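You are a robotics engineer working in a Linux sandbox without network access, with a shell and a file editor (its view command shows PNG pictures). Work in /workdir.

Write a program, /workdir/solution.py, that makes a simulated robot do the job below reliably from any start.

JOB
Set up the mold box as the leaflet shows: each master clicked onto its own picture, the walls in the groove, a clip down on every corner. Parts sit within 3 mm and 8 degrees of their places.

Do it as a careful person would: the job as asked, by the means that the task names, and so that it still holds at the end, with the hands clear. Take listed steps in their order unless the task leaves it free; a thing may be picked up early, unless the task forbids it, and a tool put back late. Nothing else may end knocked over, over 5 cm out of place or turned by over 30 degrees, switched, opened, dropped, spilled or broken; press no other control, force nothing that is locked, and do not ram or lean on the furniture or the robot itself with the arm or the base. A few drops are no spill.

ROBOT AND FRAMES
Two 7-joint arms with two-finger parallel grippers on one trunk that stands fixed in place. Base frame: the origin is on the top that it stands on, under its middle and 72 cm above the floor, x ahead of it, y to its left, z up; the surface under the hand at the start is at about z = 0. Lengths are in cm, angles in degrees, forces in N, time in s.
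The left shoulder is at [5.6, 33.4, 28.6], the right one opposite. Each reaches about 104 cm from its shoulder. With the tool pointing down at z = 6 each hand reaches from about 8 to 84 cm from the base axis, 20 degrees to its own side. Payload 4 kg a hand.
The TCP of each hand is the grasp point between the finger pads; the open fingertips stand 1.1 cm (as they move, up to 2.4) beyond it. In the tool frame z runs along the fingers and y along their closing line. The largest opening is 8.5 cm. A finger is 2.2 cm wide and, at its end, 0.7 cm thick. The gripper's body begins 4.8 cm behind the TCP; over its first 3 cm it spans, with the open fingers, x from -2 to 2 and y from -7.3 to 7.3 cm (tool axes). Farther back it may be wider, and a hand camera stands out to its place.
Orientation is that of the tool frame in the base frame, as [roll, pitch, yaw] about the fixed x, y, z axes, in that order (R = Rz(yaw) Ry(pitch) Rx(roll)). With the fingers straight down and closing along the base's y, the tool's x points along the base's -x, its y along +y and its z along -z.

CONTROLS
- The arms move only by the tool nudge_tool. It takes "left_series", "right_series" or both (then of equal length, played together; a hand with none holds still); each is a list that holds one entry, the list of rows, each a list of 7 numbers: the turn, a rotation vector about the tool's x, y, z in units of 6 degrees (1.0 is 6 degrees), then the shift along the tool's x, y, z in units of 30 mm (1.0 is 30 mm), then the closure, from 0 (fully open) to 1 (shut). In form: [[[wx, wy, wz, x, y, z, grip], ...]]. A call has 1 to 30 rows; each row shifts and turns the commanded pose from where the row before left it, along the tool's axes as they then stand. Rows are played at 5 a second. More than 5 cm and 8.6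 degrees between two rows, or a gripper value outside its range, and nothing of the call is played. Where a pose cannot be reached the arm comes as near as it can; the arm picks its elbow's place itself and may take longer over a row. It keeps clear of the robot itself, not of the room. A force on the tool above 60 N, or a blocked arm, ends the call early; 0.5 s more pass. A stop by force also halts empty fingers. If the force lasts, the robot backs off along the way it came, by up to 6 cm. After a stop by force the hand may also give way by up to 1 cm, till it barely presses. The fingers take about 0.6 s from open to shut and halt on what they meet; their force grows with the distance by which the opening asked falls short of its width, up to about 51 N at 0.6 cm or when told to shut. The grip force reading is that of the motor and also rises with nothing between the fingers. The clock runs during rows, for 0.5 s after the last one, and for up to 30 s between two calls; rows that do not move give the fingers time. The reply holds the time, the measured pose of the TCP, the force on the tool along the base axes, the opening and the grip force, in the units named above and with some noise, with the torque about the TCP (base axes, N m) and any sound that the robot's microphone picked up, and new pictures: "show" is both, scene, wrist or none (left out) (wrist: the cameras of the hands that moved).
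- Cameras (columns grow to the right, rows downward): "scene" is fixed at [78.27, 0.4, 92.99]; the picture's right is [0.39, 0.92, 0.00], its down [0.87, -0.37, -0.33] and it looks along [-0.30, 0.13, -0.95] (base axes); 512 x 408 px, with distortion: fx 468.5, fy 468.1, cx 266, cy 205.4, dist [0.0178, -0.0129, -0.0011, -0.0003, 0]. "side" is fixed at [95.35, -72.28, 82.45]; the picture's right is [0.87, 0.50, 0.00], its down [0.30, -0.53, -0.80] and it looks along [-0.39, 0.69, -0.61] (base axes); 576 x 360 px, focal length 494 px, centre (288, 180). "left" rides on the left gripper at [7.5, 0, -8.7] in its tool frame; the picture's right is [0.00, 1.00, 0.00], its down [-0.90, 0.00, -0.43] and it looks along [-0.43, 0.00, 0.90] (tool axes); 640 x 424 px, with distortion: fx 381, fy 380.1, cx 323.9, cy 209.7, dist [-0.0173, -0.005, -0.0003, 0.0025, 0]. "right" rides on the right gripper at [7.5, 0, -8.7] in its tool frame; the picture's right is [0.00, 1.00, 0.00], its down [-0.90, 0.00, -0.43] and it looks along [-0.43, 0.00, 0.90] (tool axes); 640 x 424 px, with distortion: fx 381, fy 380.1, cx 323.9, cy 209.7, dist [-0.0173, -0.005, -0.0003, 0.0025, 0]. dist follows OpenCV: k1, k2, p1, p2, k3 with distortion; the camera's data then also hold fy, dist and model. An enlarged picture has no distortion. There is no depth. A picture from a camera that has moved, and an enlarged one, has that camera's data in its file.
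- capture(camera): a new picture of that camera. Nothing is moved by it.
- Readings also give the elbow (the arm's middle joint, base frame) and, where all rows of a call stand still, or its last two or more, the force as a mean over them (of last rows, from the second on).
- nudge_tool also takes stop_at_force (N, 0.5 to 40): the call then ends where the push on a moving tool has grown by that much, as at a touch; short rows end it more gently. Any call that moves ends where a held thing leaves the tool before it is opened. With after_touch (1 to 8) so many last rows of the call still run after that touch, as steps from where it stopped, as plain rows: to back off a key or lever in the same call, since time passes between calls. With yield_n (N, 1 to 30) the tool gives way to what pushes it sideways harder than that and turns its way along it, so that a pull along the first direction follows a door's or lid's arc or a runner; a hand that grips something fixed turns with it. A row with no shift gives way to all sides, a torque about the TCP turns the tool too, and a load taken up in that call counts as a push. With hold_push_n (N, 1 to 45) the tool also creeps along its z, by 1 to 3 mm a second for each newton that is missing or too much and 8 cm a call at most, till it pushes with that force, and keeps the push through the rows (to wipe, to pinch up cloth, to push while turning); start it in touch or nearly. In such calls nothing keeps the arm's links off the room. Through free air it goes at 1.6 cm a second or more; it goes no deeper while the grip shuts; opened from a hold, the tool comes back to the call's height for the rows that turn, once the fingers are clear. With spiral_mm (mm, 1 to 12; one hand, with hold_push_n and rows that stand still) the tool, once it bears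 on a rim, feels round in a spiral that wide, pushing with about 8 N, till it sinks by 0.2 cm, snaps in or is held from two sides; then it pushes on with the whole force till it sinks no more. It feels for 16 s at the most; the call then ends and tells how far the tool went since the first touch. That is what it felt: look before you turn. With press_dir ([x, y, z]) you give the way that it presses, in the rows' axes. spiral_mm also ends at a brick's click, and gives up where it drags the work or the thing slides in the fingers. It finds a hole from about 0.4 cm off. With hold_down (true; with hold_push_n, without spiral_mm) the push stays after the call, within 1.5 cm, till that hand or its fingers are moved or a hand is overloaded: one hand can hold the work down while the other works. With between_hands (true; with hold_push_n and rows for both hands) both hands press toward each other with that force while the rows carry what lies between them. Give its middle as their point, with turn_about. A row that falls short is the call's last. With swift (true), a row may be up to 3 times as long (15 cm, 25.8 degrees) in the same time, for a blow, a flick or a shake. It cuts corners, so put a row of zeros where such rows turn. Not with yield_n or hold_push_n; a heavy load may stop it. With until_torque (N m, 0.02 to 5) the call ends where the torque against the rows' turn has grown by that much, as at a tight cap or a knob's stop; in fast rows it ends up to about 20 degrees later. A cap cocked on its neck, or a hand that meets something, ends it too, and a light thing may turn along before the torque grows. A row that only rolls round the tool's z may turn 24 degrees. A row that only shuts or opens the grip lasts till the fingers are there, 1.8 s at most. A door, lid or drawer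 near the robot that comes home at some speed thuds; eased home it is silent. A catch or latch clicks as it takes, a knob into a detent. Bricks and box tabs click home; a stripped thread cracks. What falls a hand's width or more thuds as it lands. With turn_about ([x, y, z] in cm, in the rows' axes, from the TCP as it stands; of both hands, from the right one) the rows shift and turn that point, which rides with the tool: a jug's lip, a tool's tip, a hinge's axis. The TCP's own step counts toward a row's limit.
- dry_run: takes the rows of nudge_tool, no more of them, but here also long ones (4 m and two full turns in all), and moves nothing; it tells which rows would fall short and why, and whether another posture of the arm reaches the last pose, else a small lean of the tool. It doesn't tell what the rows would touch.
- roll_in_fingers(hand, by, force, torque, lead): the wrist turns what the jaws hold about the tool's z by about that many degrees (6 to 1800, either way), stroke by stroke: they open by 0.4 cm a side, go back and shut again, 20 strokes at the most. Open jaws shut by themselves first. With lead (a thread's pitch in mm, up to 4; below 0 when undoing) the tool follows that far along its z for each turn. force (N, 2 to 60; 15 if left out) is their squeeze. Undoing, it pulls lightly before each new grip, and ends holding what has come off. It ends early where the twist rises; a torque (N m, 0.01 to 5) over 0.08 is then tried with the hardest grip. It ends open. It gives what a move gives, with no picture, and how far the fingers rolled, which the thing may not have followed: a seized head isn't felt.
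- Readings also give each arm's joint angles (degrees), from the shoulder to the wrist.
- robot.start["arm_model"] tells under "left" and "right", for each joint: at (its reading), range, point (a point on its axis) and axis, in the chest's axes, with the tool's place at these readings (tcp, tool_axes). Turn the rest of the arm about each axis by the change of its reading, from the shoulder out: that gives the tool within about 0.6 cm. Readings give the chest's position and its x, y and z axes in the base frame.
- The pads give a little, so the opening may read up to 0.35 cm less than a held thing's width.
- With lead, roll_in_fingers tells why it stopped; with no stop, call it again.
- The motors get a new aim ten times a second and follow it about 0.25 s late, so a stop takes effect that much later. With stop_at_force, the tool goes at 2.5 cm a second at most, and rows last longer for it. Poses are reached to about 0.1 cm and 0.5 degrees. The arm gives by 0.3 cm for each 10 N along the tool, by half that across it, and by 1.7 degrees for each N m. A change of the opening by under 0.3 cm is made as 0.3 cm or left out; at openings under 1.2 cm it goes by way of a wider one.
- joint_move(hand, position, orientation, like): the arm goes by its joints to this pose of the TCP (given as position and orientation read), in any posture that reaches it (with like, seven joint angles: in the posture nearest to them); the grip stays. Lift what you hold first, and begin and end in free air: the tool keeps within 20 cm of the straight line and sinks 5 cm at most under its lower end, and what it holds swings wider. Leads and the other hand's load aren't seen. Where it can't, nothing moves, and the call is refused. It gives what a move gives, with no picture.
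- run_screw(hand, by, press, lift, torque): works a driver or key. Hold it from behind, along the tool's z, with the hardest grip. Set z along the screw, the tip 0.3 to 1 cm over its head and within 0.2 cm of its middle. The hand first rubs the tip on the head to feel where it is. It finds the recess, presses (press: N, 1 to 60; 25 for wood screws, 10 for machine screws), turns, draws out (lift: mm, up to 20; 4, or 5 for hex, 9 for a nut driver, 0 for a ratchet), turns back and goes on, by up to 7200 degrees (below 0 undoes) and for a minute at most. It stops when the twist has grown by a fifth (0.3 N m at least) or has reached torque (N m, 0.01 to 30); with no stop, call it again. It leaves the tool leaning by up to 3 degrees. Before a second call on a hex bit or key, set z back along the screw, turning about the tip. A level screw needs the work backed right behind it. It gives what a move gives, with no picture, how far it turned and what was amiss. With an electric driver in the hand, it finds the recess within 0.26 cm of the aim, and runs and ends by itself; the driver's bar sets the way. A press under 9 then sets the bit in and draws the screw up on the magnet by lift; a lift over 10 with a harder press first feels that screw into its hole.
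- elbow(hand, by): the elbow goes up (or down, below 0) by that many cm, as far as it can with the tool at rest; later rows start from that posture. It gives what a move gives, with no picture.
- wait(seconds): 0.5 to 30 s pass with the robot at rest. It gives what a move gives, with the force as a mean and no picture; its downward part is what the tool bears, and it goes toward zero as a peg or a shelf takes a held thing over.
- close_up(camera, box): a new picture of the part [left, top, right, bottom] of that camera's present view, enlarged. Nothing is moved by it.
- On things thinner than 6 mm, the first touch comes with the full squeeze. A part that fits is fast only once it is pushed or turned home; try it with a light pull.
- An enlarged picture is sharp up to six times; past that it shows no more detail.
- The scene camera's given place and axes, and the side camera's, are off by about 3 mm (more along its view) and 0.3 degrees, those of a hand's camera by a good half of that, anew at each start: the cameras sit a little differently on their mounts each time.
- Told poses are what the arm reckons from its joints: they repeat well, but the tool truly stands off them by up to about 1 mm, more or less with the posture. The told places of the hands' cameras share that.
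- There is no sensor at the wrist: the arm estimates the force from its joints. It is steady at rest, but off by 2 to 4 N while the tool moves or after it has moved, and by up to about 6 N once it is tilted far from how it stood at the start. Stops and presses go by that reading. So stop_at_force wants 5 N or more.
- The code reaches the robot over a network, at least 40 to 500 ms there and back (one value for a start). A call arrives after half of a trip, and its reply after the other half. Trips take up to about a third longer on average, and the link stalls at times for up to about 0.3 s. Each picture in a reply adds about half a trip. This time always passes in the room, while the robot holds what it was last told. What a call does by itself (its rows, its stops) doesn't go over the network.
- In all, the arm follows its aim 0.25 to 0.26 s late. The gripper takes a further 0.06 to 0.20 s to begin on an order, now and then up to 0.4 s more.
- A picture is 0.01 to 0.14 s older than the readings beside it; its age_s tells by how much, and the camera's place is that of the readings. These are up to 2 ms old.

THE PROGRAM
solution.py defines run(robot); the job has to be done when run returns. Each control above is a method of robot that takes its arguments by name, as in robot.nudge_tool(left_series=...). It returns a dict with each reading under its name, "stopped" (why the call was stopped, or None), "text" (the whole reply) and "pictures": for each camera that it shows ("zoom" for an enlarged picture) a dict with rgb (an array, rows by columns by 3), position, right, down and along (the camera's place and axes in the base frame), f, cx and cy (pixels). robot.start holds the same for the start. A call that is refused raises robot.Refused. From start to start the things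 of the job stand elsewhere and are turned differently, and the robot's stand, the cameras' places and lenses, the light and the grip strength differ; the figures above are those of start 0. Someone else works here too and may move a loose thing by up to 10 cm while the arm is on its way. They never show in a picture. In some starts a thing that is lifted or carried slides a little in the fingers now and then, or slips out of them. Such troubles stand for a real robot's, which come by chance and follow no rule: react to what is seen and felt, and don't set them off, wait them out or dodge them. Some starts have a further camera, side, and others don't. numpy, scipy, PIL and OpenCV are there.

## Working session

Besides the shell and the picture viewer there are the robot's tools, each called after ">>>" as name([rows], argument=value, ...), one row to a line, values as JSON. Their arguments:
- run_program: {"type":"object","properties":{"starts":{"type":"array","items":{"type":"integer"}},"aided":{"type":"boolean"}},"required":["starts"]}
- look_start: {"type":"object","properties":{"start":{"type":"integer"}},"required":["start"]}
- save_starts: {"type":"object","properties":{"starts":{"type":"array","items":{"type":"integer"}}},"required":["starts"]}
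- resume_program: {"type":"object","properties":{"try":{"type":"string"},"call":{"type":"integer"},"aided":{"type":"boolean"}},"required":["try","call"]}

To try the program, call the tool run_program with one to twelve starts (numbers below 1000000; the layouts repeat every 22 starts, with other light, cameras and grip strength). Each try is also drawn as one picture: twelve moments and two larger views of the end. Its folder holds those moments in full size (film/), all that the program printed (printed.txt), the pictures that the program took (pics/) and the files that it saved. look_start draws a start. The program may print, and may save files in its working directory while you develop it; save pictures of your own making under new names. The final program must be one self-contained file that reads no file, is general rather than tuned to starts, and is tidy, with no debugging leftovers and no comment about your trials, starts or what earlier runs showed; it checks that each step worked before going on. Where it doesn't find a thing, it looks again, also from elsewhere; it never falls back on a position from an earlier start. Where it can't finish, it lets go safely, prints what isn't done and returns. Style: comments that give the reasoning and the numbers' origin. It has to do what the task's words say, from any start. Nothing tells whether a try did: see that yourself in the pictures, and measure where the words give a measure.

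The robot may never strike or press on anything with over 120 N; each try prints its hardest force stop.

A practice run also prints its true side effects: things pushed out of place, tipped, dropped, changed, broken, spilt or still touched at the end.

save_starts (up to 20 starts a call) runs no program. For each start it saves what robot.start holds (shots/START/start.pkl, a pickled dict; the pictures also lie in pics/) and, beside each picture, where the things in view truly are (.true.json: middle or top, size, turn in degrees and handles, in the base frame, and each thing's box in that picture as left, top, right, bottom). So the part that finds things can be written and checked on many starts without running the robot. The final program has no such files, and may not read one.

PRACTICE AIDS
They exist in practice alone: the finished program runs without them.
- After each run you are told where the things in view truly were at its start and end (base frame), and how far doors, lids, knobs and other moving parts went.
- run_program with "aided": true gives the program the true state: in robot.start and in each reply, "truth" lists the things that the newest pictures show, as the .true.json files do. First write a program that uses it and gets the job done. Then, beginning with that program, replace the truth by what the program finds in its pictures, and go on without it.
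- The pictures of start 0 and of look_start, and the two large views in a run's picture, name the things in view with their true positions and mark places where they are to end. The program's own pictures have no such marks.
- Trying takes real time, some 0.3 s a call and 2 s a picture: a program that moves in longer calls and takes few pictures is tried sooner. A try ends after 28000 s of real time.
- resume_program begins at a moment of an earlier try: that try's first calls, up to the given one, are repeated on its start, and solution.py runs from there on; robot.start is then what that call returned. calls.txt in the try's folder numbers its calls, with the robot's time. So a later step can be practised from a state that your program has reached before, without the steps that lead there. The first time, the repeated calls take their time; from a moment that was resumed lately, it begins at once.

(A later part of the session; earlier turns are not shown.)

```bash
cd /workdir && cat src/30_vision.py src/40_robot.py
```

```text
# --------------------------------------------------------------------------------- vision

class View:
    """A picture without distortion, and the pose of its camera (right, down, along)."""

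    def __init__(self, picture, correction=Pose(), blockers=()):
        rgb = np.ascontiguousarray(picture["rgb"], np.uint8)
        self.f = picture["f"]
        self.centre = np.array([picture["cx"], picture["cy"]]) - 0.5  # pixels count from a corner
        if "dist" in picture:
            K = np.array([[self.f, 0, self.centre[0]], [0, self.f, self.centre[1]], [0, 0, 1]])
            lens = K.copy()
            lens[1, 1] = picture.get("fy", self.f)
            rgb = cv2.undistort(rgb, lens, np.array(picture["dist"], float), None, K)
        self.rgb = rgb
        self.smooth = cv2.GaussianBlur(rgb.astype(np.float32), (0, 0), 0.9)
        self.size = np.array(rgb.shape[1::-1])
        u, _, vt = np.linalg.svd(np.array([picture["right"], picture["down"], picture["along"]]).T)
        self.told = Pose(picture["position"], u @ vt)
        self.camera = self.told @ correction
        self.blockers = list(blockers)

    def project(self, points):
        local = (points - self.camera.p) @ self.camera.R
        return self.f * local[..., :2] / np.maximum(local[..., 2:], 1e-3) + self.centre

    def ray(self, pixel):
        return unit(self.camera.R @ np.append((pixel - self.centre) / self.f, 1))

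    def on_level(self, pixel, z):
        ray = self.ray(pixel)
        return self.camera.p + ray * (z - self.camera.p[2]) / ray[2]

    def shows(self, points):
        pixels = self.project(points)
        seen = ((pixels > 3) & (pixels < self.size - 4)).all(1)
        for box in self.blockers:
            seen &= ~box.hides(points, self.camera.p)
        return seen

    def sample(self, pixels, image=None):
        pixels = np.asarray(pixels, np.float32)
        return cv2.remap(self.smooth if image is None else image, pixels[..., 0], pixels[..., 1],
                         cv2.INTER_LINEAR, borderMode=cv2.BORDER_REPLICATE)


EDGE_STEP = 3.0  # grey levels a pixel at which a step counts as half an edge; grain gives 1


def edge_offsets(shape, pose, view, reach):
    """Looks across each visible model edge, by about reach cm, for an edge in the picture.

    Returns the points, the direction in space in which each was measured, how far off the
    picture's edge lies (cm), how clear it is (0 to 1) and the length that the point stands for.
    """
    index = np.flatnonzero(shape.visible(pose.inverse()(view.camera.p)))
    index = index[view.shows(pose(shape.points[index]))]
    points = pose(shape.points[index])
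    if len(points) == 0:
        return points, points, *np.zeros((3, 0))
    pixels = view.project(points)
    along = view.project(points + 0.01 * shape.tangents[index] @ pose.R.T) - pixels
    scale = view.f / np.maximum((points - view.camera.p) @ view.camera.R[:, 2], 1.0)
    lengths = shape.lengths[index] * np.minimum(np.linalg.norm(along, axis=1) / (0.01 * scale), 1)
    along = unit(along)
    across = along[:, ::-1] * (1, -1)
    spread = np.maximum(reach * scale, 1.2)[:, None]
    steps = np.arange(-int(2.2 * spread.max()) - 3, int(2.2 * spread.max()) + 4)
    lines = pixels[:, None] + steps[:, None] * across[:, None]
    profile = sum(view.sample(lines + side * along[:, None]) for side in (-2, 0, 2)) / 3
    slope = np.linalg.norm(profile[:, 2:] - profile[:, :-2], axis=2) / 2
    before, here, after = slope[:, :-2], slope[:, 1:-1], slope[:, 2:]
    peak = (here >= before) & (here > after)
    offsets = steps[2:-2] + 0.5 * (before - after) / np.minimum(before - 2 * here + after, -1e-6)
    clear = peak * here ** 2 / (here ** 2 + EDGE_STEP ** 2) * np.exp(-0.5 * (offsets / spread) ** 2)
    best = np.arange(len(points)), clear.argmax(1)
    normals = across @ view.camera.R[:, :2].T
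    rays = points - view.camera.p
    normals -= np.outer((normals * rays).sum(1) / (rays @ view.camera.R[:, 2]), view.camera.R[:, 2])
    return points, normals, np.where(peak[best], offsets[best], 0) / scale, clear[best], lengths


class Fit:
    """A pose and how well the pictures bear it out.

    quality is the share of the model's visible edges that were found. merit ranks rival
    poses: it is the length of edge found less the length of edge missed.
    """

    def __init__(self, shape, pose, views, tolerance=0.04):
        found = [edge_offsets(shape, pose, view, tolerance)[3:] for view in views]
        clear, lengths = (np.concatenate(v) for v in zip(*found))
        self.pose = pose
        self.length = lengths.sum()
        self.quality = clear @ lengths / max(self.length, 1e-6)
        self.merit = (self.quality - 0.45) * self.length


def solve(J, offsets, weights, reach, damping, pull=0.0):
    """The step that best explains the offsets; those that stay large count less."""
    step = np.zeros(J.shape[1])
    for _ in range(4):
        trust = weights / (1 + ((offsets - J @ step) / (0.4 * reach)) ** 2)
        step = np.linalg.solve(J.T @ (J * trust[:, None]) + np.diag(damping), J.T @ (trust * offsets) + pull)
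    return step


def nudged(pose, step):
    return Pose(pose.p + step[3:], turn(np.degrees(step[:3])) @ pose.R)


def refine(shape, pose, views, reaches, freedom=np.eye(6)):
    """Draws the model's edges onto the pictures' edges, searching less far in each round.

    The rows of freedom span the allowed motions (turn in radians, shift; base axes).
    """
    for reach in reaches:
        points, normals, offsets, clear, lengths = (
            np.concatenate(v) for v in zip(*[edge_offsets(shape, pose, view, reach) for view in views]))
        if len(points) < 8:
            break
        J = np.c_[np.cross(points - pose.p, normals), normals] @ freedom.T
        damping = np.full(len(freedom), 0.02 * reach)  # holds still what the edges don't determine
        pose = nudged(pose, solve(J, offsets, lengths * clear, reach, damping) @ freedom)
    return pose


def calibrate(views, plate):
    """How a hand's camera sits on its mount, and where the plate is, from views all round it."""
    seat = np.zeros(6)
    prior = 0.02 ** 2 / np.repeat([np.radians(0.2), 0.2], 3) ** 2  # edge noise over the mount's play
    for reach in (0.3, 0.3) + COARSE + FINE:
        rows = []
        for view in views:
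            view.camera = camera = view.told @ nudged(Pose(), seat)
            points, normals, offsets, clear, lengths = edge_offsets(PLATE, plate, view, reach)
            rows.append(np.c_[np.c_[np.cross(points - plate.p, normals), normals] @ SLIDING.T,
                              -np.cross(points - camera.p, normals) @ camera.R, -normals @ camera.R,
                              offsets, lengths * clear])
        rows = np.vstack(rows)
        step = solve(rows[:, :9], rows[:, 9], rows[:, 10], reach,
                     np.r_[np.full(3, 1e-3), prior], np.r_[np.zeros(3), -prior * seat])
        plate, seat = nudged(plate, step[:3] @ SLIDING), seat + step[3:]
    return nudged(Pose(), seat), plate


SLIDING = np.eye(6)[2:5]  # what lies on a level surface only turns about z and shifts in x and y
COARSE, FINE = (0.2, 0.14, 0.1, 0.07), (0.07, 0.05, 0.035, 0.025, 0.025)
BINS = 8  # edge directions that the searches tell apart


def edge_maps(image, blur):
    """For each of BINS directions, how near each pixel is to an edge that runs that way."""
    gx, gy = (cv2.Sobel(image, cv2.CV_32F, *order, scale=1 / 8) for order in ((1, 0), (0, 1)))
    xx, yy, xy = (gx * gx).sum(2), (gy * gy).sum(2), (gx * gy).sum(2)
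    strength, direction = xx + yy, 0.5 * np.arctan2(2 * xy, xx - yy) + np.pi / 2
    strength = strength / (strength + (2 * EDGE_STEP) ** 2)
    return np.array([cv2.GaussianBlur(strength * np.cos(direction - np.pi * k / BINS) ** 12, (0, 0), blur)
                     for k in range(BINS)], np.float32)


def direction_bins(along):
    return np.round(np.arctan2(along[..., 1], along[..., 0]) * BINS / np.pi).astype(int) % BINS


def slid(shape, poses, view, shifts):
    """Of all the poses under all the shifts, the one whose edges lie best on the picture's.

    Unlike refine, this isn't caught by a neighbouring edge that runs the same way.
    """
    maps = edge_maps(view.smooth, max(0.05 * view.f / np.linalg.norm(poses[0].p - view.camera.p), 1.2))
    found = []
    for pose in poses:
        index = np.flatnonzero(shape.visible(pose.inverse()(view.camera.p)))
        index = index[view.shows(pose(shape.points[index]))]
        points = pose(shape.points[index])
        along = view.project(points + 0.01 * shape.tangents[index] @ pose.R.T) - view.project(points)
        pixels = np.clip(np.round(view.project(points + shifts[:, None])).astype(int), 0, view.size - 1)
        scores = maps[direction_bins(along), pixels[..., 1], pixels[..., 0]] @ (
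            shape.lengths[index] * np.linalg.norm(along, axis=1))
        found.append((scores.max(), pose.shifted(shifts[scores.argmax()])))
    return max(found, key=lambda pair: pair[0])[1]


def sphere(count):
    """Directions spread evenly over the sphere."""
    z = 1 - (2 * np.arange(count) + 1) / count
    a = np.pi * (3 - 5 ** 0.5) * np.arange(count)
    return np.c_[np.sqrt(1 - z * z) * np.cos(a), np.sqrt(1 - z * z) * np.sin(a), z]


def search(shape, view, near, slack, count):
    """The likeliest poses of a part that lies within slack cm of near, turned any way.

    The picture is re-projected to look straight at the part. Its edges as seen from each
    direction (12 degrees apart) are then tried at every roll and shift.
    """
    scale, roll = (12, 10) if shape.radius < 3 else (5, 5)  # pixels a centimetre; degrees
    distance = np.linalg.norm(near - view.camera.p)
    axes = turn(swing(view.camera.R[:, 2], near - view.camera.p)) @ view.camera.R
    shifts = int(slack * scale)
    half = int(1.2 * shape.radius * scale) + shifts + 2
    grid = (np.mgrid[-half:half + 1, -half:half + 1][::-1].transpose(1, 2, 0) / scale) @ axes[:, :2].T + near
    blurred = cv2.GaussianBlur(view.smooth, (0, 0), 0.35 * view.f / distance / scale)
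    maps = edge_maps(view.sample(view.project(grid), blurred), 0.8)
    maps = (maps - 0.12) * view.shows(grid.reshape(-1, 3)).reshape(grid.shape[:2])
    windows = np.lib.stride_tricks.sliding_window_view(maps, (2 * shifts + 1,) * 2, axis=(1, 2))
    rolls = turn(np.outer(np.arange(0, 360, roll), Z))
    guesses = []
    for eye in sphere(290):
        if np.arctan2(eye[1], eye[0]) % (2 * np.pi) > 2 * np.pi / len(shape.symmetry):
            continue
        seen = np.flatnonzero(shape.visible(eye * distance))
        facing = rolls @ turn(swing(eye, -Z))
        points = shape.points[seen] @ facing.swapaxes(1, 2)
        along = shape.tangents[seen] @ facing.swapaxes(1, 2)
        weights = (shape.lengths[seen] * np.linalg.norm(along[0, :, :2], axis=1)).astype(np.float32)
        cells = np.round(scale * points[..., :2] / (1 + points[..., 2:] / distance)).astype(int) + half - shifts
        cells = np.clip(cells, 0, windows.shape[1] - 1)
        scores = np.einsum("rnij,n->rij", windows[direction_bins(along), cells[..., 1], cells[..., 0]], weights)
        scores = scores.reshape(len(rolls), -1)
        guesses += zip(scores.max(1), scores.argmax(1), facing)
    guesses.sort(key=lambda guess: -guess[0])
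    poses = [Pose(near + axes[:, :2] @ (np.array(divmod(shift, 2 * shifts + 1)[::-1]) - shifts) / scale, axes @ R)
             for _, shift, R in guesses[:40 * count]]
    return distinct(shape, poses, count)


def scan(view, image, inside, outside, places, yaws):
    """Of the level poses on a grid, the one in which the image is evenly high at the inside
    points and evenly low at the outside ones."""
    best = []
    for yaw in yaws:
        values = []
        for points in (inside, outside):
            points = places[:, None] + points @ turn(yaw * Z).T
            hidden = ~view.shows(points.reshape(-1, 3)).reshape(points.shape[:2])
            values.append(np.ma.array(view.sample(view.project(points), image), mask=hidden))
        high, low = values
        scores = (high.mean(1) - low.mean(1) - (high.std(1) + low.std(1)) / 2) * high.count(1) ** 0.3
        best.append((scores.filled(-1e9).max(), yaw, scores.filled(-1e9).argmax()))
    _, yaw, index = max(best)
    return flat(*places[index], yaw)


def lattice(xs, ys, z):
    return np.array([(x, y, z) for x in xs for y in ys])


def square(half, step):
    return lattice(*[np.arange(-half, half + step / 2, step)] * 2, 0)


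def border(a, b, z=0.0, spacing=2.0):
    """Points along a level rectangle."""
    return Shape(drawn(rectangle(a, b), z), spacing=spacing).points


def alike(shape, a, b, distance=0.4, angle=20):
    return np.linalg.norm(a.p - b.p) < distance and turned(shape.nearest_twin(a, b), b) < angle


def distinct(shape, poses, count):
    kept = []
    for pose in poses:
        if len(kept) < count and not any(alike(shape, pose, other) for other in kept):
            kept.append(pose)
    return kept


# ---------------------------------------------------------------------------------- robot

class Setback(Exception):
    """A step didn't go as planned; the job goes on after a fresh look."""


FULL_OPENING = 8.5
WRIST = 28.0  # from the TCP back to the wrist's joints
UPPER_ARM, FOREARM = 42.1, 31.4


def fingertip(opening):
    """How far the fingertips stand beyond the TCP; each swings on a link 5.75 cm long."""
    return np.sqrt(5.75 ** 2 - (opening / 2 - 0.55) ** 2) - 3.3


def fingers(narrow, wide):
    """Boxes in the tool frame around pads, finger ends and links, between two openings."""
    tip, inner, outer = fingertip(narrow), narrow / 2, wide / 2
    return [box for s in (-1, 1) for box in (
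        Box.between((-1.1, s * inner, tip - 3.75), (1.1, s * (outer + 0.7), tip)),
        Box.between((-0.8, s * inner, tip - 3.75), (0.8, s * (outer + 1.35), tip - 0.55)),
        Box.between((-2.0, s * inner, -7.8), (2.0, s * (outer + 3.2), tip - 3.75)))]


HAND_BODY = [Box.between((-4.6, -4.6, -WRIST - 4), (4.6, 4.6, -5.5)),
             Box.between((-7.0, -3.5, -13.0), (0.0, 3.5, -7.0)),
             Box.between((0.0, -4.6, -18.0), (10.5, 4.6, -6.5))]  # the camera


def tool_axes(yaw, lean=(0, 0, 0)):
    return turn(lean) @ turn(yaw * Z) @ DOWN


def yaw_and_lean(R):
    lean = swing(-Z, R[:, 2])
    return heading((turn(-lean) @ R @ DOWN)[:, 0]), lean


def rows_through(poses, closure):
    return [[*(turn_vector(a.R.T @ b.R) / 6).tolist(), *((b.p - a.p) @ a.R / 3).tolist(), closure]
            for a, b in zip(poses, poses[1:])]


class Camera:
    """A fixed camera, or with a hand the one that rides on it."""

    def __init__(self, robot, name, hand=None):
        self.robot, self.name, self.hand = robot, name, hand
        self.frame = View(robot.start["pictures"][name])
        self.mount = hand.pose.inverse() @ self.frame.told if hand else self.frame.told
        self.correction = Pose()

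    def whole(self):
        return self.view(self.robot.capture(camera=self.name), self.name)

    def zoom(self, points, margin):
        """An enlarged picture that shows the points with margin cm around them."""
        self.frame.camera = self.hand.pose @ self.mount if self.hand else self.mount
        points = np.reshape(points, (-1, 3))
        pixels = self.frame.project(points)
        border = margin * self.frame.f / np.linalg.norm(points.mean(0) - self.frame.camera.p)
        box = np.clip([pixels.min(0) - border, pixels.max(0) + border], 0, self.frame.size)
        if (box[1] - box[0]).min() < 12:
            return self.whole()
        return self.view(self.robot.close_up(camera=self.name, box=box.astype(int).ravel().tolist()), "zoom")

    def view(self, reply, name):
        view = View(reply["pictures"][name], self.correction)
        if self.hand:
            dbg('crept', D(self.hand.pose.inverse() @ view.told @ self.mount.inverse())) if np.linalg.norm((view.told @ self.mount.inverse()).p - self.hand.pose.p) > 0.04 else 0  #dbg
            self.hand.pose = view.told @ self.mount.inverse()  # the arm may have crept on since its last reading
            view.blockers = moved(fingers(self.hand.opening, self.hand.opening), self.hand.pose)
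        return view


class Hand:
    """One arm. Its moves start from the measured pose, so a repeated move closes the loop."""

    def __init__(self, robot, side):
        self.robot, self.side = robot, side
        self.snapped = False
        self.note(robot.start)
        self.outward = 1 if side == "left" else -1
        self.shoulder = self.reply["chest position"] + np.array(self.reply["arm_model"][side]["point"][1])
        self.closure = 0.0
        self.parked = False
        self.load = None
        self.camera = Camera(robot, side, self)

    def reading(self, name):
        return np.array(self.reply[f"{self.side}_{name}"], float)

    def note(self, reply):
        self.reply = reply
        self.pose = Pose(self.reading("position"),
                         Rotation.from_euler("xyz", self.reading("orientation"), degrees=True).as_matrix())
        self.snapped |= "snap" in reply["text"] or "click" in reply["text"]

    @property
    def opening(self):
        return float(self.reading("gripper_width"))

    def boxes(self, pose):
        """The room that the hand and its load take up in this pose."""
        boxes = fingers(self.opening, self.opening) + HAND_BODY
        if self.load:
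            boxes.append(self.load.part.shape.box.moved(self.load.held))
        return moved(boxes, pose)

    def limbs(self, pose):
        """Upper arm and forearm as vectors, with the elbow straight up."""
        reach = pose.p - WRIST * pose.R[:, 2] - self.shoulder
        span = np.linalg.norm(reach)
        rise = np.arccos(min((UPPER_ARM ** 2 + span ** 2 - FOREARM ** 2) / (2 * UPPER_ARM * span), 0.999))
        upper = UPPER_ARM * turn(np.degrees(rise) * unit(np.cross(reach, Z))) @ unit(reach)
        return upper, reach - upper

    def upper_arm(self, pose):
        upper = self.limbs(pose)[0]
        return Box(Pose(self.shoulder + 0.6 * upper, turn(swing(X, upper))), (0.4 * UPPER_ARM, 4, 4))

    def twist(self, pose, near=160):
        """The tool's turn about its own axis. The last joint reads about 160 less this."""
        twist = self.outward * heading(-self.limbs(pose)[1] @ pose.R)
        return (twist - near + 180) % 360 - 180 + near

    def strain(self, pose):
        """0 for a comfortable pose, 1 and more near a joint's limit, infinite beyond it."""
        upper, forearm = self.limbs(pose)
        # Each row: a measure, where it begins to be uncomfortable, and its limit.
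        shares = [(value - easy) / (limit - easy) for value, easy, limit in (
            (np.linalg.norm(upper + forearm), 55, 72.5),
            (np.linalg.norm(upper + forearm), 38, 26),
            (abs(self.twist(pose) - 160), 110, 150),
            (angle_between(forearm, pose.R[:, 2]), 95, 114),
            (angle_between(forearm, pose.R[:, 2]), 30, 12))]
        return np.inf if max(shares) > 1 else 2 * (np.maximum(shares, 0) ** 2).sum()

    def facing(self, p, twist):
        """The pose with the fingers down at p and this twist."""
        return Pose(p, tool_axes(heading(p - self.shoulder) + self.outward * twist))

    def path(self, stops, step=4.0, angle=8.0):
        """Poses from the present one through the stops, turning the way the last joint allows."""
        poses = [self.pose]
        twist = self.twist(self.pose, 160 - self.reading("joint angles")[6])
        for a, b in zip(poses + stops, stops):
            (yaw, lean), (end_yaw, end_lean) = yaw_and_lean(a.R), yaw_and_lean(b.R)

            def between(t, spin):
                return Pose(a.p + t * (b.p - a.p), tool_axes(yaw + t * spin, lean + t * (end_lean - lean)))

            spin, start = (end_yaw - yaw + 180) % 360 - 180, twist
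            for t in (0.25, 0.5, 0.75, 1):
                twist = self.twist(between(t, spin), twist)
            if abs(twist - start) > 15:
                spin += self.outward * (self.twist(b) - twist)
                twist = self.twist(b)
            count = int(max(np.linalg.norm(b.p - a.p) / step,
                            (abs(spin) + np.linalg.norm(end_lean - lean)) / angle)) + 1
            poses += [between(t, spin) for t in np.linspace(0, 1, count + 1)[1:]]
        return poses

    def can_pass(self, *stops):
        """Asks the robot whether the arm could go through these poses."""
        for coarseness in (1, 2, 4):
            rows = rows_through(self.path(list(stops), 15 * coarseness, 40 * coarseness), self.closure)
            if len(rows) <= 30:
                break
        try:
            return "fall short" not in self.robot.dry_run(**{f"{self.side}_series": [rows]})["text"]
        except self.robot.Refused:
            return True  # too long to be tried; each move checks its own arrival

    def play(self, rows, **options):
        """Plays rows and returns why they were stopped, or None."""
        self.parked = False
        for i in range(0, len(rows), 30):
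            self.note(self.robot.nudge_tool(**{f"{self.side}_series": [rows[i:i + 30]]}, **options))
            if self.load and abs(self.opening - self.load.width) > 0.2:
                raise Setback(f"the {self.load.part.kind} slipped in the fingers")
            if self.reply["stopped"]:
                return self.reply["stopped"]
        return None

    def stay(self, count, **options):
        return self.play([[0.0] * 6 + [self.closure]] * count, **options)

    def move(self, *stops, step=4.0):
        """A move through free air."""
        poses = self.path(list(stops), step)
        stopped = self.play(rows_through(poses + poses[-1:] * 2, self.closure))  # two rows to come to rest
        if stopped:
            raise Setback(f"the {self.side} arm was stopped: {stopped}")

    def settle(self, goal, within=0.03):
        """Repeats a move until the joints' friction no longer holds the tool off the goal."""
        for _ in range(5):
            if np.linalg.norm(goal.p - self.pose.p) < within and turned(goal, self.pose) < 15 * within:
                return
            self.move(goal)
        if np.linalg.norm(goal.p - self.pose.p) > within + 0.5 or turned(goal, self.pose) > 15 * within + 4:
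            raise Setback(f"the {self.side} arm doesn't reach its goal")

    def feel(self, goal, force=7, step=0.3):
        """Goes slowly towards the goal, and tells whether it met something on the way."""
        return self.play(rows_through(self.path([goal], step), self.closure), stop_at_force=force) is not None

    def jaws(self, opening):
        self.closure = float(np.clip(1 - opening / FULL_OPENING, 0, 1))
        self.stay(3)
```

```bash
cd /workdir && cat src/50_bench.py src/60_grips.py src/70_survey.py
```

```text
# ---------------------------------------------------------------------------------- bench

KIT = {"star": 1, "heart": 1, "drop": 1, "long wall": 2, "short wall": 2, "clip": 4}
WALLS = ("long wall", "short wall")
SMALL_PARTS = ("star", "heart", "drop", "clip")
HUES = (-12, 25, 55, 222)  # pink, orange, yellow and blue, where the board is grey
LEAFLET_LEAN = Pose(R=turn(-27 * X))  # about its lower edge, which is the x axis of its frame
LEAFLET = Box.between((-21.5, -0.8, 0), (21.5, 1.5, 30.2)).moved(LEAFLET_LEAN)
TABLE = Box.between((0, -100, -10), (120, 100, 0))
PLATE_BOX = Box.between((*PLATE_HALF, 0), (-PLATE_HALF[0], -PLATE_HALF[1], BOARD_TOP - PLATE_TOP))
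HOLDER = Box.between((-2.9, -0.8, -WALL_HALF), (2.9, 0.8, 1.4 - WALL_HALF))  # in its wall's frame


class Part:
    def __init__(self, kind, pose):
        self.kind, self.shape, self.pose = kind, SHAPES[kind], pose
        self.seat = None  # its pose in the plate's frame, once it is in place
        self.keyed = kind != "star"  # whether it is known how its socket is turned

    @property
    def box(self):
        return self.shape.box.moved(self.pose)


class Bench:
    """Where the things on the table are believed to be."""

    def __init__(self):
        self.plate = self.board = self.leaflet = None
        self.parts, self.holders = [], []

    def ground(self, points):
        """The height of plate, board or table under the points; rims count for the lower one."""
        heights = np.zeros(len(points))
        for pose, half, top in ((self.board, BOARD_HALF, BOARD_TOP), (self.plate, PLATE_HALF, PLATE_TOP)):
            heights[(abs(pose.inverse()(points)[:, :2]) < np.subtract(half, 0.5)).all(1)] = top
        return heights

    def hover(self, shape, pose):
        """How far the part is above the ground."""
        corners = pose(shape.corners)
        return (corners[:, 2] - self.ground(corners)).min()

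    def grounded(self, shape, pose, eye):
        """The pose slid along the line of sight until the part touches the ground."""
        ray = pose.p - eye
        for _ in range(2):
            pose = pose.shifted(-ray * self.hover(shape, pose) / ray[2])
        return pose

    def obstacles(self, but=None):
        """Everything that stands on the table or the board."""
        return [PLATE_BOX.moved(self.plate), LEAFLET.moved(self.leaflet), *self.holders,
                *[part.box for part in self.parts if part is not but]]

    def clearance(self, boxes, but=None):
        """How clear the boxes are; the ground's height is known better, so its gap counts more."""
        return min(3 * gap(boxes, [TABLE, BOARD.box.moved(self.board), PLATE_BOX.moved(self.plate)]),
                   gap(boxes, self.obstacles(but)[1:]))

    def put_plate(self, pose):
        self.plate = pose
        for part in self.parts:
            if part.seat:
                part.pose = pose @ part.seat

    def find_plate(self, view):
        """Roughly where the white plate is, anywhere in reach."""
        return scan(view, view.smooth.min(2), np.vstack([border(6.9, 5.15), border(4.8, 3.0)]), border(9.2, 7.4),
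                    lattice(np.arange(20, 75, 0.7), np.arange(-40, 40, 0.7), PLATE_TOP), range(0, 180, 6))

    def find_board(self, view):
        """The board lies round the plate, and is bluer than the wooden table."""
        board = scan(view, view.smooth[..., 2] / (view.smooth[..., 0] + 1), border(29.3, 15.3), border(31, 17),
                     square(12, 0.6) + (*self.plate.p[:2], BOARD_TOP),
                     heading(self.plate.R[:, 0]) + np.arange(-15, 16, 1.5))
        self.board = refine(BOARD, board, [view], (0.5, 0.4, 0.3, 0.2, 0.2), SLIDING)

    def find_leaflet(self, view):
        """The white leaflet leans back from the board's long edge that is nearer the robot."""
        def margin(half_width, bottom):
            return LEAFLET_LEAN([(x, 0, bottom) for x in np.linspace(-half_width, half_width, 16)]
                                + [(s * half_width, 0, z) for s in (-1, 1) for z in np.arange(2, 16, 1.5)])

        front = self.board @ flat(0, 0, 0, 0 if self.board.R[:, 1] @ self.board.p < 0 else 180)
        white = cv2.morphologyEx(view.smooth.min(2), cv2.MORPH_CLOSE, np.ones((5, 5)))
        self.leaflet = scan(view, white, margin(20.3, 0.7), margin(22, -1),
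                            front(lattice(np.arange(-22, 22, 0.7), np.arange(15, 34, 0.7), -BOARD_TOP)),
                            heading(front.R[:, 0]) + np.arange(-16, 17, 2))

    def locate(self, kind, view, guesses):
        """The best fit near any of the guesses, for a part that rests on something.

        A picture tells a part's distance only to about 2 %. Within that the part is taken to
        touch the ground, and to lie flat unless a tilted pose fits clearly better.
        """
        shape, eye, fits = SHAPES[kind], view.camera.p, []
        for guess in guesses:
            pose = refine(shape, guess, [view], COARSE + FINE)
            up = max((*pose.R.T, *-pose.R.T), key=lambda axis: axis[2])
            hover, doubt = self.hover(shape, pose), 0.15 + 0.025 * np.linalg.norm(pose.p - eye)
            if angle_between(up, Z) < 25:
                level = self.grounded(shape, Pose(pose.p, turn(swing(up, Z)) @ pose.R), eye)
                if kind in WALLS and level.tilt() > 170:  # its top and bottom look nearly the same
                    level = level @ Pose(R=turn(180 * X))
                fits.append(Fit(shape, refine(shape, level, [view], COARSE[1:] + FINE, SLIDING), [view]))
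                fits[-1].merit += 0.05 * fits[-1].length
            if abs(hover) < doubt and angle_between(up, Z) > (20 if kind in WALLS else 9):
                fits.append(Fit(shape, pose, [view]))
                fits[-1].pose = self.grounded(shape, pose, eye)
            elif doubt < hover < 7:
                fits.append(Fit(shape, pose, [view]))
                fits[-1].merit -= 0.1 * fits[-1].length
        return max(fits, key=lambda fit: fit.merit, default=None)

    def spots(self, view):
        """Places in a wide picture that stand out from the surface around them, likeliest
        first, each with the kinds of part that it might be."""
        xs, ys = np.arange(-42, 42, 0.25), np.arange(-26, 26, 0.25)
        grid = self.board(lattice(xs, ys, 1.0))
        valid = view.shows(grid) & ~LEAFLET.moved(self.leaflet).hides(grid, view.camera.p)
        on_board = valid & (self.ground(grid) == BOARD_TOP)
        if on_board.sum() < 1000:
            return []
        image = view.sample(view.project(grid).reshape(len(xs), len(ys), 2), view.rgb).astype(np.float32)
        image *= 100 / np.median(image.reshape(-1, 3)[on_board], axis=0)
        valid = cv2.erode(valid.reshape(image.shape[:2]).astype(np.uint8), np.ones((5, 5), np.uint8))
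        grid = grid.reshape(image.shape)
        red, green, blue = np.moveaxis(image, 2, 0)
        teal = valid * (np.minimum(green, blue) - red - 0.5 * abs(blue - green) > 6)
        _, _, stats, middles = cv2.connectedComponentsWithStats(
            cv2.morphologyEx(teal.astype(np.uint8), cv2.MORPH_CLOSE, np.ones((5, 5), np.uint8)))
        found = [(1000 + area, view.on_level(view.project(grid[int(row), int(column)]), 3.4), WALLS)
                 for area, (column, row) in zip(stats[1:, 4], middles[1:]) if area > 25]
        # A median filter keeps the board's straight edges, but wipes out the parts.
        step = image - 2.0 * cv2.medianBlur(np.clip(image / 2, 0, 255).astype(np.uint8), 41)
        light = step.mean(2)
        salience = cv2.GaussianBlur(np.linalg.norm(step - light[..., None], axis=2)
                                    + 0.25 * np.maximum(light, 0), (0, 0), 3.0) * valid
        hue, saturation, _ = np.moveaxis(cv2.cvtColor(cv2.GaussianBlur(image, (0, 0), 2), cv2.COLOR_RGB2HSV), 2, 0)
        for index in map(tuple, np.argwhere((salience == cv2.dilate(salience, np.ones((9, 9)))) & (salience > 5))):
            off = abs((np.subtract(HUES, hue[index]) + 180) % 360 - 180).min()
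            found.append((salience[index] * (0.3 + saturation[index] * (off < 25)), grid[index], SMALL_PARTS))
        return [spot[1:] for spot in sorted(found, key=lambda spot: -spot[0])]


# ---------------------------------------------------------------------------------- grips

# The lines along which a part sits steadily between the pads: an angle, and a point on the
# line. They meet two points against one, a flat against a curve, or two flats or curves.
STEADY_PINCHES = {
    "heart": [(90, (0, 0)), (0, (0, 0.535)), (-41, (-0.69, 0.535)), (41, (0.69, 0.535))],
    "star": [(90 + 72 * i, (0, 0)) for i in range(5)],
    "drop": [(90, (0, 0)), (0, (0, -0.4)), (25, (0, -0.4)), (-25, (0, -0.4))],
    "clip": [(0, (0, 0)), (90, (0, 0))],
}
SPARE = 0.45  # between each open pad and the part, at the least


class Grip:
    """A pose of the tool in a part's frame. Only a neat one serves to put the part in place."""

    def __init__(self, shape, middle, across, along, reach, shift, cost, neat=False):
        spans = shape.corners @ across
        self.width = np.ptp(spans)
        R = np.c_[np.cross(across, along), across, along]
        middle = middle + across * ((spans.max() + spans.min()) / 2 - middle @ across)
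        self.pose = Pose(middle + R @ (shift, 0, reach - fingertip(self.width)), R)
        self.cost, self.neat = cost, neat

    def boxes(self, tool):
        return moved(fingers(self.width, self.width + 2 * SPARE) + HAND_BODY, tool)


def small_grips(kind):
    """Pinches across a master or clip, from all round, with the fingertips by reach beyond its
    middle. The deepest leaves them 3 mm above a master's base, or 9 mm below a clip's top."""
    pinches = [(angle, point, 0) for angle, point in STEADY_PINCHES[kind]]
    if kind != "clip":
        pinches += [(angle, (0, 0), 2) for angle in range(5, 180, 15)]
    deepest = 0.1 if kind == "clip" else 0.25
    for (angle, point, cost), lean, sign, less in itertools.product(
            pinches, range(-165, 181, 15), (-1, 1), (0, 0.15, 0.35)):
        across = sign * turn(angle * Z) @ X
        for shift in (0,) if lean % 180 == 0 else (0, -0.4, 0.4):
            yield Grip(SHAPES[kind], np.array([*point, 0.0]), across, turn(lean * across) @ -Z, deepest - less,
                       shift, cost + 4 * less + abs(shift), neat=cost == lean == 0 and less < 0.2)


def wall_grips(kind):
    """Pinches of a wall's faces from its top edge, and of its edges for when it lies flat."""
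    shape = SHAPES[kind]
    for sign, x in itertools.product((-1, 1), (0, -1, 1, -2, 2)):
        yield Grip(shape, np.array([x, 0, WALL_HALF]), sign * Y, -Z, 2.2, 0, abs(x), neat=abs(x) < 2)
        for along in (-Y, Y):
            yield Grip(shape, np.array([1.1 * x, 0, 0]), sign * Z, along, 0.13, 0, 1)


GRIPS = {kind: list((wall_grips if kind in WALLS else small_grips)(kind)) for kind in KIT}

# Where each part belongs in the plate's frame, in the leaflet's order. The star goes first
# because it may have to be held any way round, for which it needs room on both sides.
WALL_Z = WALL_HALF - GROOVE_DEPTH
SEATS = ([(kind, flat(PEG_X[kind], 0, MASTER_HALF)) for kind in ("star", "heart", "drop")]
         + [("long wall", flat(0, s * GROOVE_Y, WALL_Z)) for s in (-1, 1)]
         + [("short wall", flat(s * GROOVE_X, 0, WALL_Z, 90)) for s in (-1, 1)]
         + [("clip", flat(x, y, WALL_Z + WALL_HALF - CLIP_SLOT + CLIP_HALF)) for x, y in rectangle(GROOVE_X, GROOVE_Y)])
CLIP_LEFT_TO_PRESS = 0.45  # a wall passes under one finger, so a clip is let go this far above its seat


class Load:
    """A part in a hand."""

    def __init__(self, part, held, width, grip):
        self.part, self.held, self.width, self.grip = part, held, width, grip


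# -------------------------------------------------------------------------- moving about

OVER_ALL = Box.between((0, -100, 0), (120, 100, 7.2))  # the finished box is 7 cm high
RESTING_JOINTS = [-13, 8, 0, 88, 0, 84, 145]  # elbow up and a little outward, for either arm
# The share of a model's edges that a true fit finds. Walls show fewer, being translucent.
CONVINCING = {"star": 0.75, "heart": 0.75, "drop": 0.75, "clip": 0.68, "long wall": 0.5, "short wall": 0.5}


class Robot:
    """The arms and cameras at the bench: getting about, and finding things."""

    def __init__(self, robot):
        self.robot = robot
        self.hands = [Hand(robot, side) for side in ("left", "right")]
        self.cameras = [Camera(robot, name) for name in ("scene", "side") if name in robot.start["pictures"]]
        self.bench = Bench()
        self.mirages = []  # what a far camera took for a part, and a close look didn't find

    def other(self, hand):
        return self.hands[hand is self.hands[0]]

    def route(self, hand, goal):
        """Up, across and down to the goal, no higher than needed, so that nothing can fall far."""
        obstacles = [OVER_ALL]
        if self.bench.leaflet:
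            obstacles.append(LEAFLET.moved(self.bench.leaflet))
        if not self.other(hand).parked:
            obstacles += self.other(hand).boxes(self.other(hand).pose)
        for height in range(10 if self.bench.leaflet else 36, 39, 2):
            up, across = hand.pose.raised(height), goal.raised(height)
            poses = hand.path([up, across], 6, 20)[len(hand.path([up], 6, 20)) - 1:]
            if all(gap(hand.boxes(pose), obstacles) > 0.8 for pose in poses):
                break
        return [up, across, goal]

    def travel(self, hand, goal, alone=True):
        if alone:
            self.park(self.other(hand))
        hand.move(*self.route(hand, goal))
        hand.settle(goal, 0.3)

    def park(self, hand):
        """Takes the hand aside, out of the scene camera's view, and resets the arm's posture."""
        if hand.parked:
            return
        hand.move(*self.route(hand, hand.facing(np.array([42, 42 * hand.outward, 36]), 35)))
        if abs(hand.reading("joint angles") - RESTING_JOINTS).max() > 30:
            try:
                hand.note(self.robot.joint_move(hand=hand.side, position=hand.reading("position").tolist(),
                                                orientation=hand.reading("orientation").tolist(), like=RESTING_JOINTS))
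            except self.robot.Refused:
                pass  # the arm works in its present posture too
        hand.parked = True

    def handiest(self, p):
        return min(self.hands, key=lambda hand: hand.strain(hand.facing(p, 160)))

    def sight_plate(self, camera, guess, load=None):
        """The plate's pose in an enlarged picture, or None if it isn't near the guess."""
        view = camera.zoom(guess(PLATE.corners), 2.0)
        view.blockers += [part.shape.box.moved(guess @ part.seat) for part in self.bench.parts if part.seat]
        if load:
            view.blockers.append(load)
        fits = [Fit(PLATE, refine(PLATE, guess, [view], COARSE + FINE, SLIDING), [view])]
        if fits[0].quality < 0.85 or not self.bench.plate:
            # Only the pictures tell its ends apart; once they are covered, it is known anyway.
            for end in (0,) if any(part.seat for part in self.bench.parts) else (0, 180):
                near = slid(PLATE, [guess @ flat(0, 0, 0, end + yaw) for yaw in np.arange(-7.5, 8, 1.5)], view, square(1.8, 0.12))
                fits.append(Fit(PLATE, refine(PLATE, near, [view], COARSE + FINE, SLIDING), [view]))
        best = max(fits, key=lambda fit: fit.merit)
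        dbg('plate', camera.name, [round(f.quality, 2) for f in fits], round(best.length), D(guess.inverse() @ best.pose), view=view, items=[(PLATE, best.pose)])  #dbg
        return best.pose if best.quality > 0.65 and best.length > 15 else None

    def find_plate(self):
        for camera in self.cameras * 2:
            pose = self.bench.plate and self.sight_plate(camera, self.bench.plate)
            if not pose:
                guess = self.bench.find_plate(camera.whole())
                if self.bench.plate and turned(guess, self.bench.plate) > 90:
                    guess = guess @ flat(0, 0, 0, 180)
                pose = self.sight_plate(camera, guess)
            if pose:
                return self.bench.put_plate(pose)
        raise Setback("the plate isn't to be seen")

    def get_bearings(self):
        """Finds plate, board and leaflet, and uses the plate to correct every camera's pose."""
        bench = self.bench
        for hand in self.hands:
            self.park(hand)
        self.find_plate()
        view = self.cameras[0].whole()
        bench.find_board(view)
        bench.find_leaflet(view)
        for hand in self.hands:
            views = []
            for twist in (40, 140, 240):
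                self.travel(hand, hand.facing(bench.plate.p + 12 * Z, twist))
                if not views:
                    bench.plate = self.sight_plate(hand.camera, bench.plate) or bench.plate
                views.append(hand.camera.zoom(bench.plate(PLATE.corners), 2.0))
            hand.camera.correction, bench.plate = calibrate(views, bench.plate)
            dbg('calibrated', D(hand.camera.correction), D(bench.plate), Fit(PLATE, bench.plate, views).quality)  #dbg
            if Fit(PLATE, bench.plate, views).quality < 0.75:
                hand.camera.correction = Pose()
                raise Setback("the plate has moved")
        self.park(hand)
        for camera in self.cameras:
            seen = self.sight_plate(camera, bench.plate)
            if seen and np.linalg.norm(seen.p - bench.plate.p) < 2:
                camera.correction = camera.mount.inverse() @ bench.plate @ seen.inverse() @ camera.mount @ camera.correction
        view = self.cameras[0].whole()
        bench.find_board(view)
        bench.find_leaflet(view)

    def picture_of(self, camera, points, margin, but=None):
        """An enlarged picture that knows which walls and holders are in the way."""
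        view = camera.zoom(points, margin)
        view.blockers += [part.box for part in self.bench.parts if part.kind in WALLS and part is not but]
        view.blockers += self.bench.holders
        return view

    def sight_part(self, camera, part):
        """Looks for a part where it is believed to be. Returns the picture if it is there."""
        view = self.picture_of(camera, part.pose(part.shape.corners), 1.5, part)
        fit = self.bench.locate(part.kind, view, [slid(part.shape, [part.pose], view, square(0.8, 0.05))])
        if not fit or fit.quality < CONVINCING[part.kind] + 0.05:
            guesses = [part.pose, *search(part.shape, view, part.pose.p, 1.4, 8)]
            fit = self.bench.locate(part.kind, view, guesses)
        dbg('sight', camera.name, part.kind, fit and (round(fit.quality, 2), D(fit.pose), D(part.pose.inverse() @ fit.pose)), truth(part.kind, part.pose), view=view, items=[(part.shape, fit.pose if fit else part.pose)])  #dbg
        if not fit or fit.quality < CONVINCING[part.kind] - 0.08:
            return None
        part.keyed &= part.kind != "star" or alike(part.shape, fit.pose, part.pose, 1.0, 15)
        part.pose = part.shape.nearest_twin(fit.pose, part.pose)
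        return view

    def missing(self):
        return [kind for kind, count in KIT.items() if sum(part.kind == kind for part in self.bench.parts) < count]

    def discover(self, camera, thorough):
        """Examines what stands out in a camera's view until the kit is complete."""
        bench = self.bench
        for spot, kinds in bench.spots(camera.whole())[:45 if thorough else 25]:
            wall = kinds == WALLS
            if not set(kinds) & set(self.missing()):
                continue
            if any(gap([Box(Pose(spot), (0, 0, 0))], [part.box]) < 0.4 for part in bench.parts
                   if (part.kind in WALLS) == wall):
                continue
            # From afar the plate's pictures look like masters.
            if not camera.hand and np.linalg.norm(bench.plate([(x, 0, 0) for x in PEG_X.values()]) - spot, axis=1).min() < 1.6:
                continue
            view = self.picture_of(camera, spot, 10 if wall else 3.5)
            fits = [(kind, bench.locate(kind, view, search(SHAPES[kind], view, spot, 4 if wall else 1.4, 8)))
                    for kind in kinds]
            kind, fit = max(((kind, fit) for kind, fit in fits if fit), key=lambda pair: pair[1].merit, default=(None, None))
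            dbg('spot', camera.name, np.round(spot, 1), fit and (kind, round(fit.quality, 2), round(fit.length), D(fit.pose), truth(kind, fit.pose)), view=view, items=[(SHAPES[kind], fit.pose)] if fit else [])  #dbg
            if kind not in self.missing() or fit.quality < CONVINCING[kind] or fit.length < 6:
                continue
            part = Part(kind, fit.pose)
            if any(np.linalg.norm(other.pose.p - part.pose.p) < 1.0 for other in bench.parts) or any(
                    mirage.kind == kind and not camera.hand and alike(part.shape, mirage.pose, part.pose, 1.0)
                    for mirage in self.mirages):
                continue
            bench.parts.append(part)
            if wall and part.pose.tilt() < 10 and abs(part.pose.p[2] - BOARD_TOP - WALL_HALF) < 0.3:
                holder = HOLDER.moved(part.pose)
                if all(np.linalg.norm(holder.pose.p - other.pose.p) > 3.5 for other in bench.holders):
                    bench.holders.append(holder)

    def survey(self):
        """Checks the loose parts from afar and finds the missing ones, from close by if need be."""
        bench = self.bench
        for hand in self.hands:
            self.park(hand)
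        self.find_plate()
        for part in [part for part in bench.parts if not part.seat]:
            if not self.sight_part(self.cameras[0], part):
                bench.parts.remove(part)
        for camera in self.cameras:
            if self.missing():
                self.discover(camera, False)
        for x, y in itertools.product((0, -22, 22), (-9, 9)):
            if self.missing():
                above = bench.board((x, y, 24))
                hand = self.handiest(above)
                self.travel(hand, hand.facing(above, 20))
                self.discover(hand.camera, True)
```

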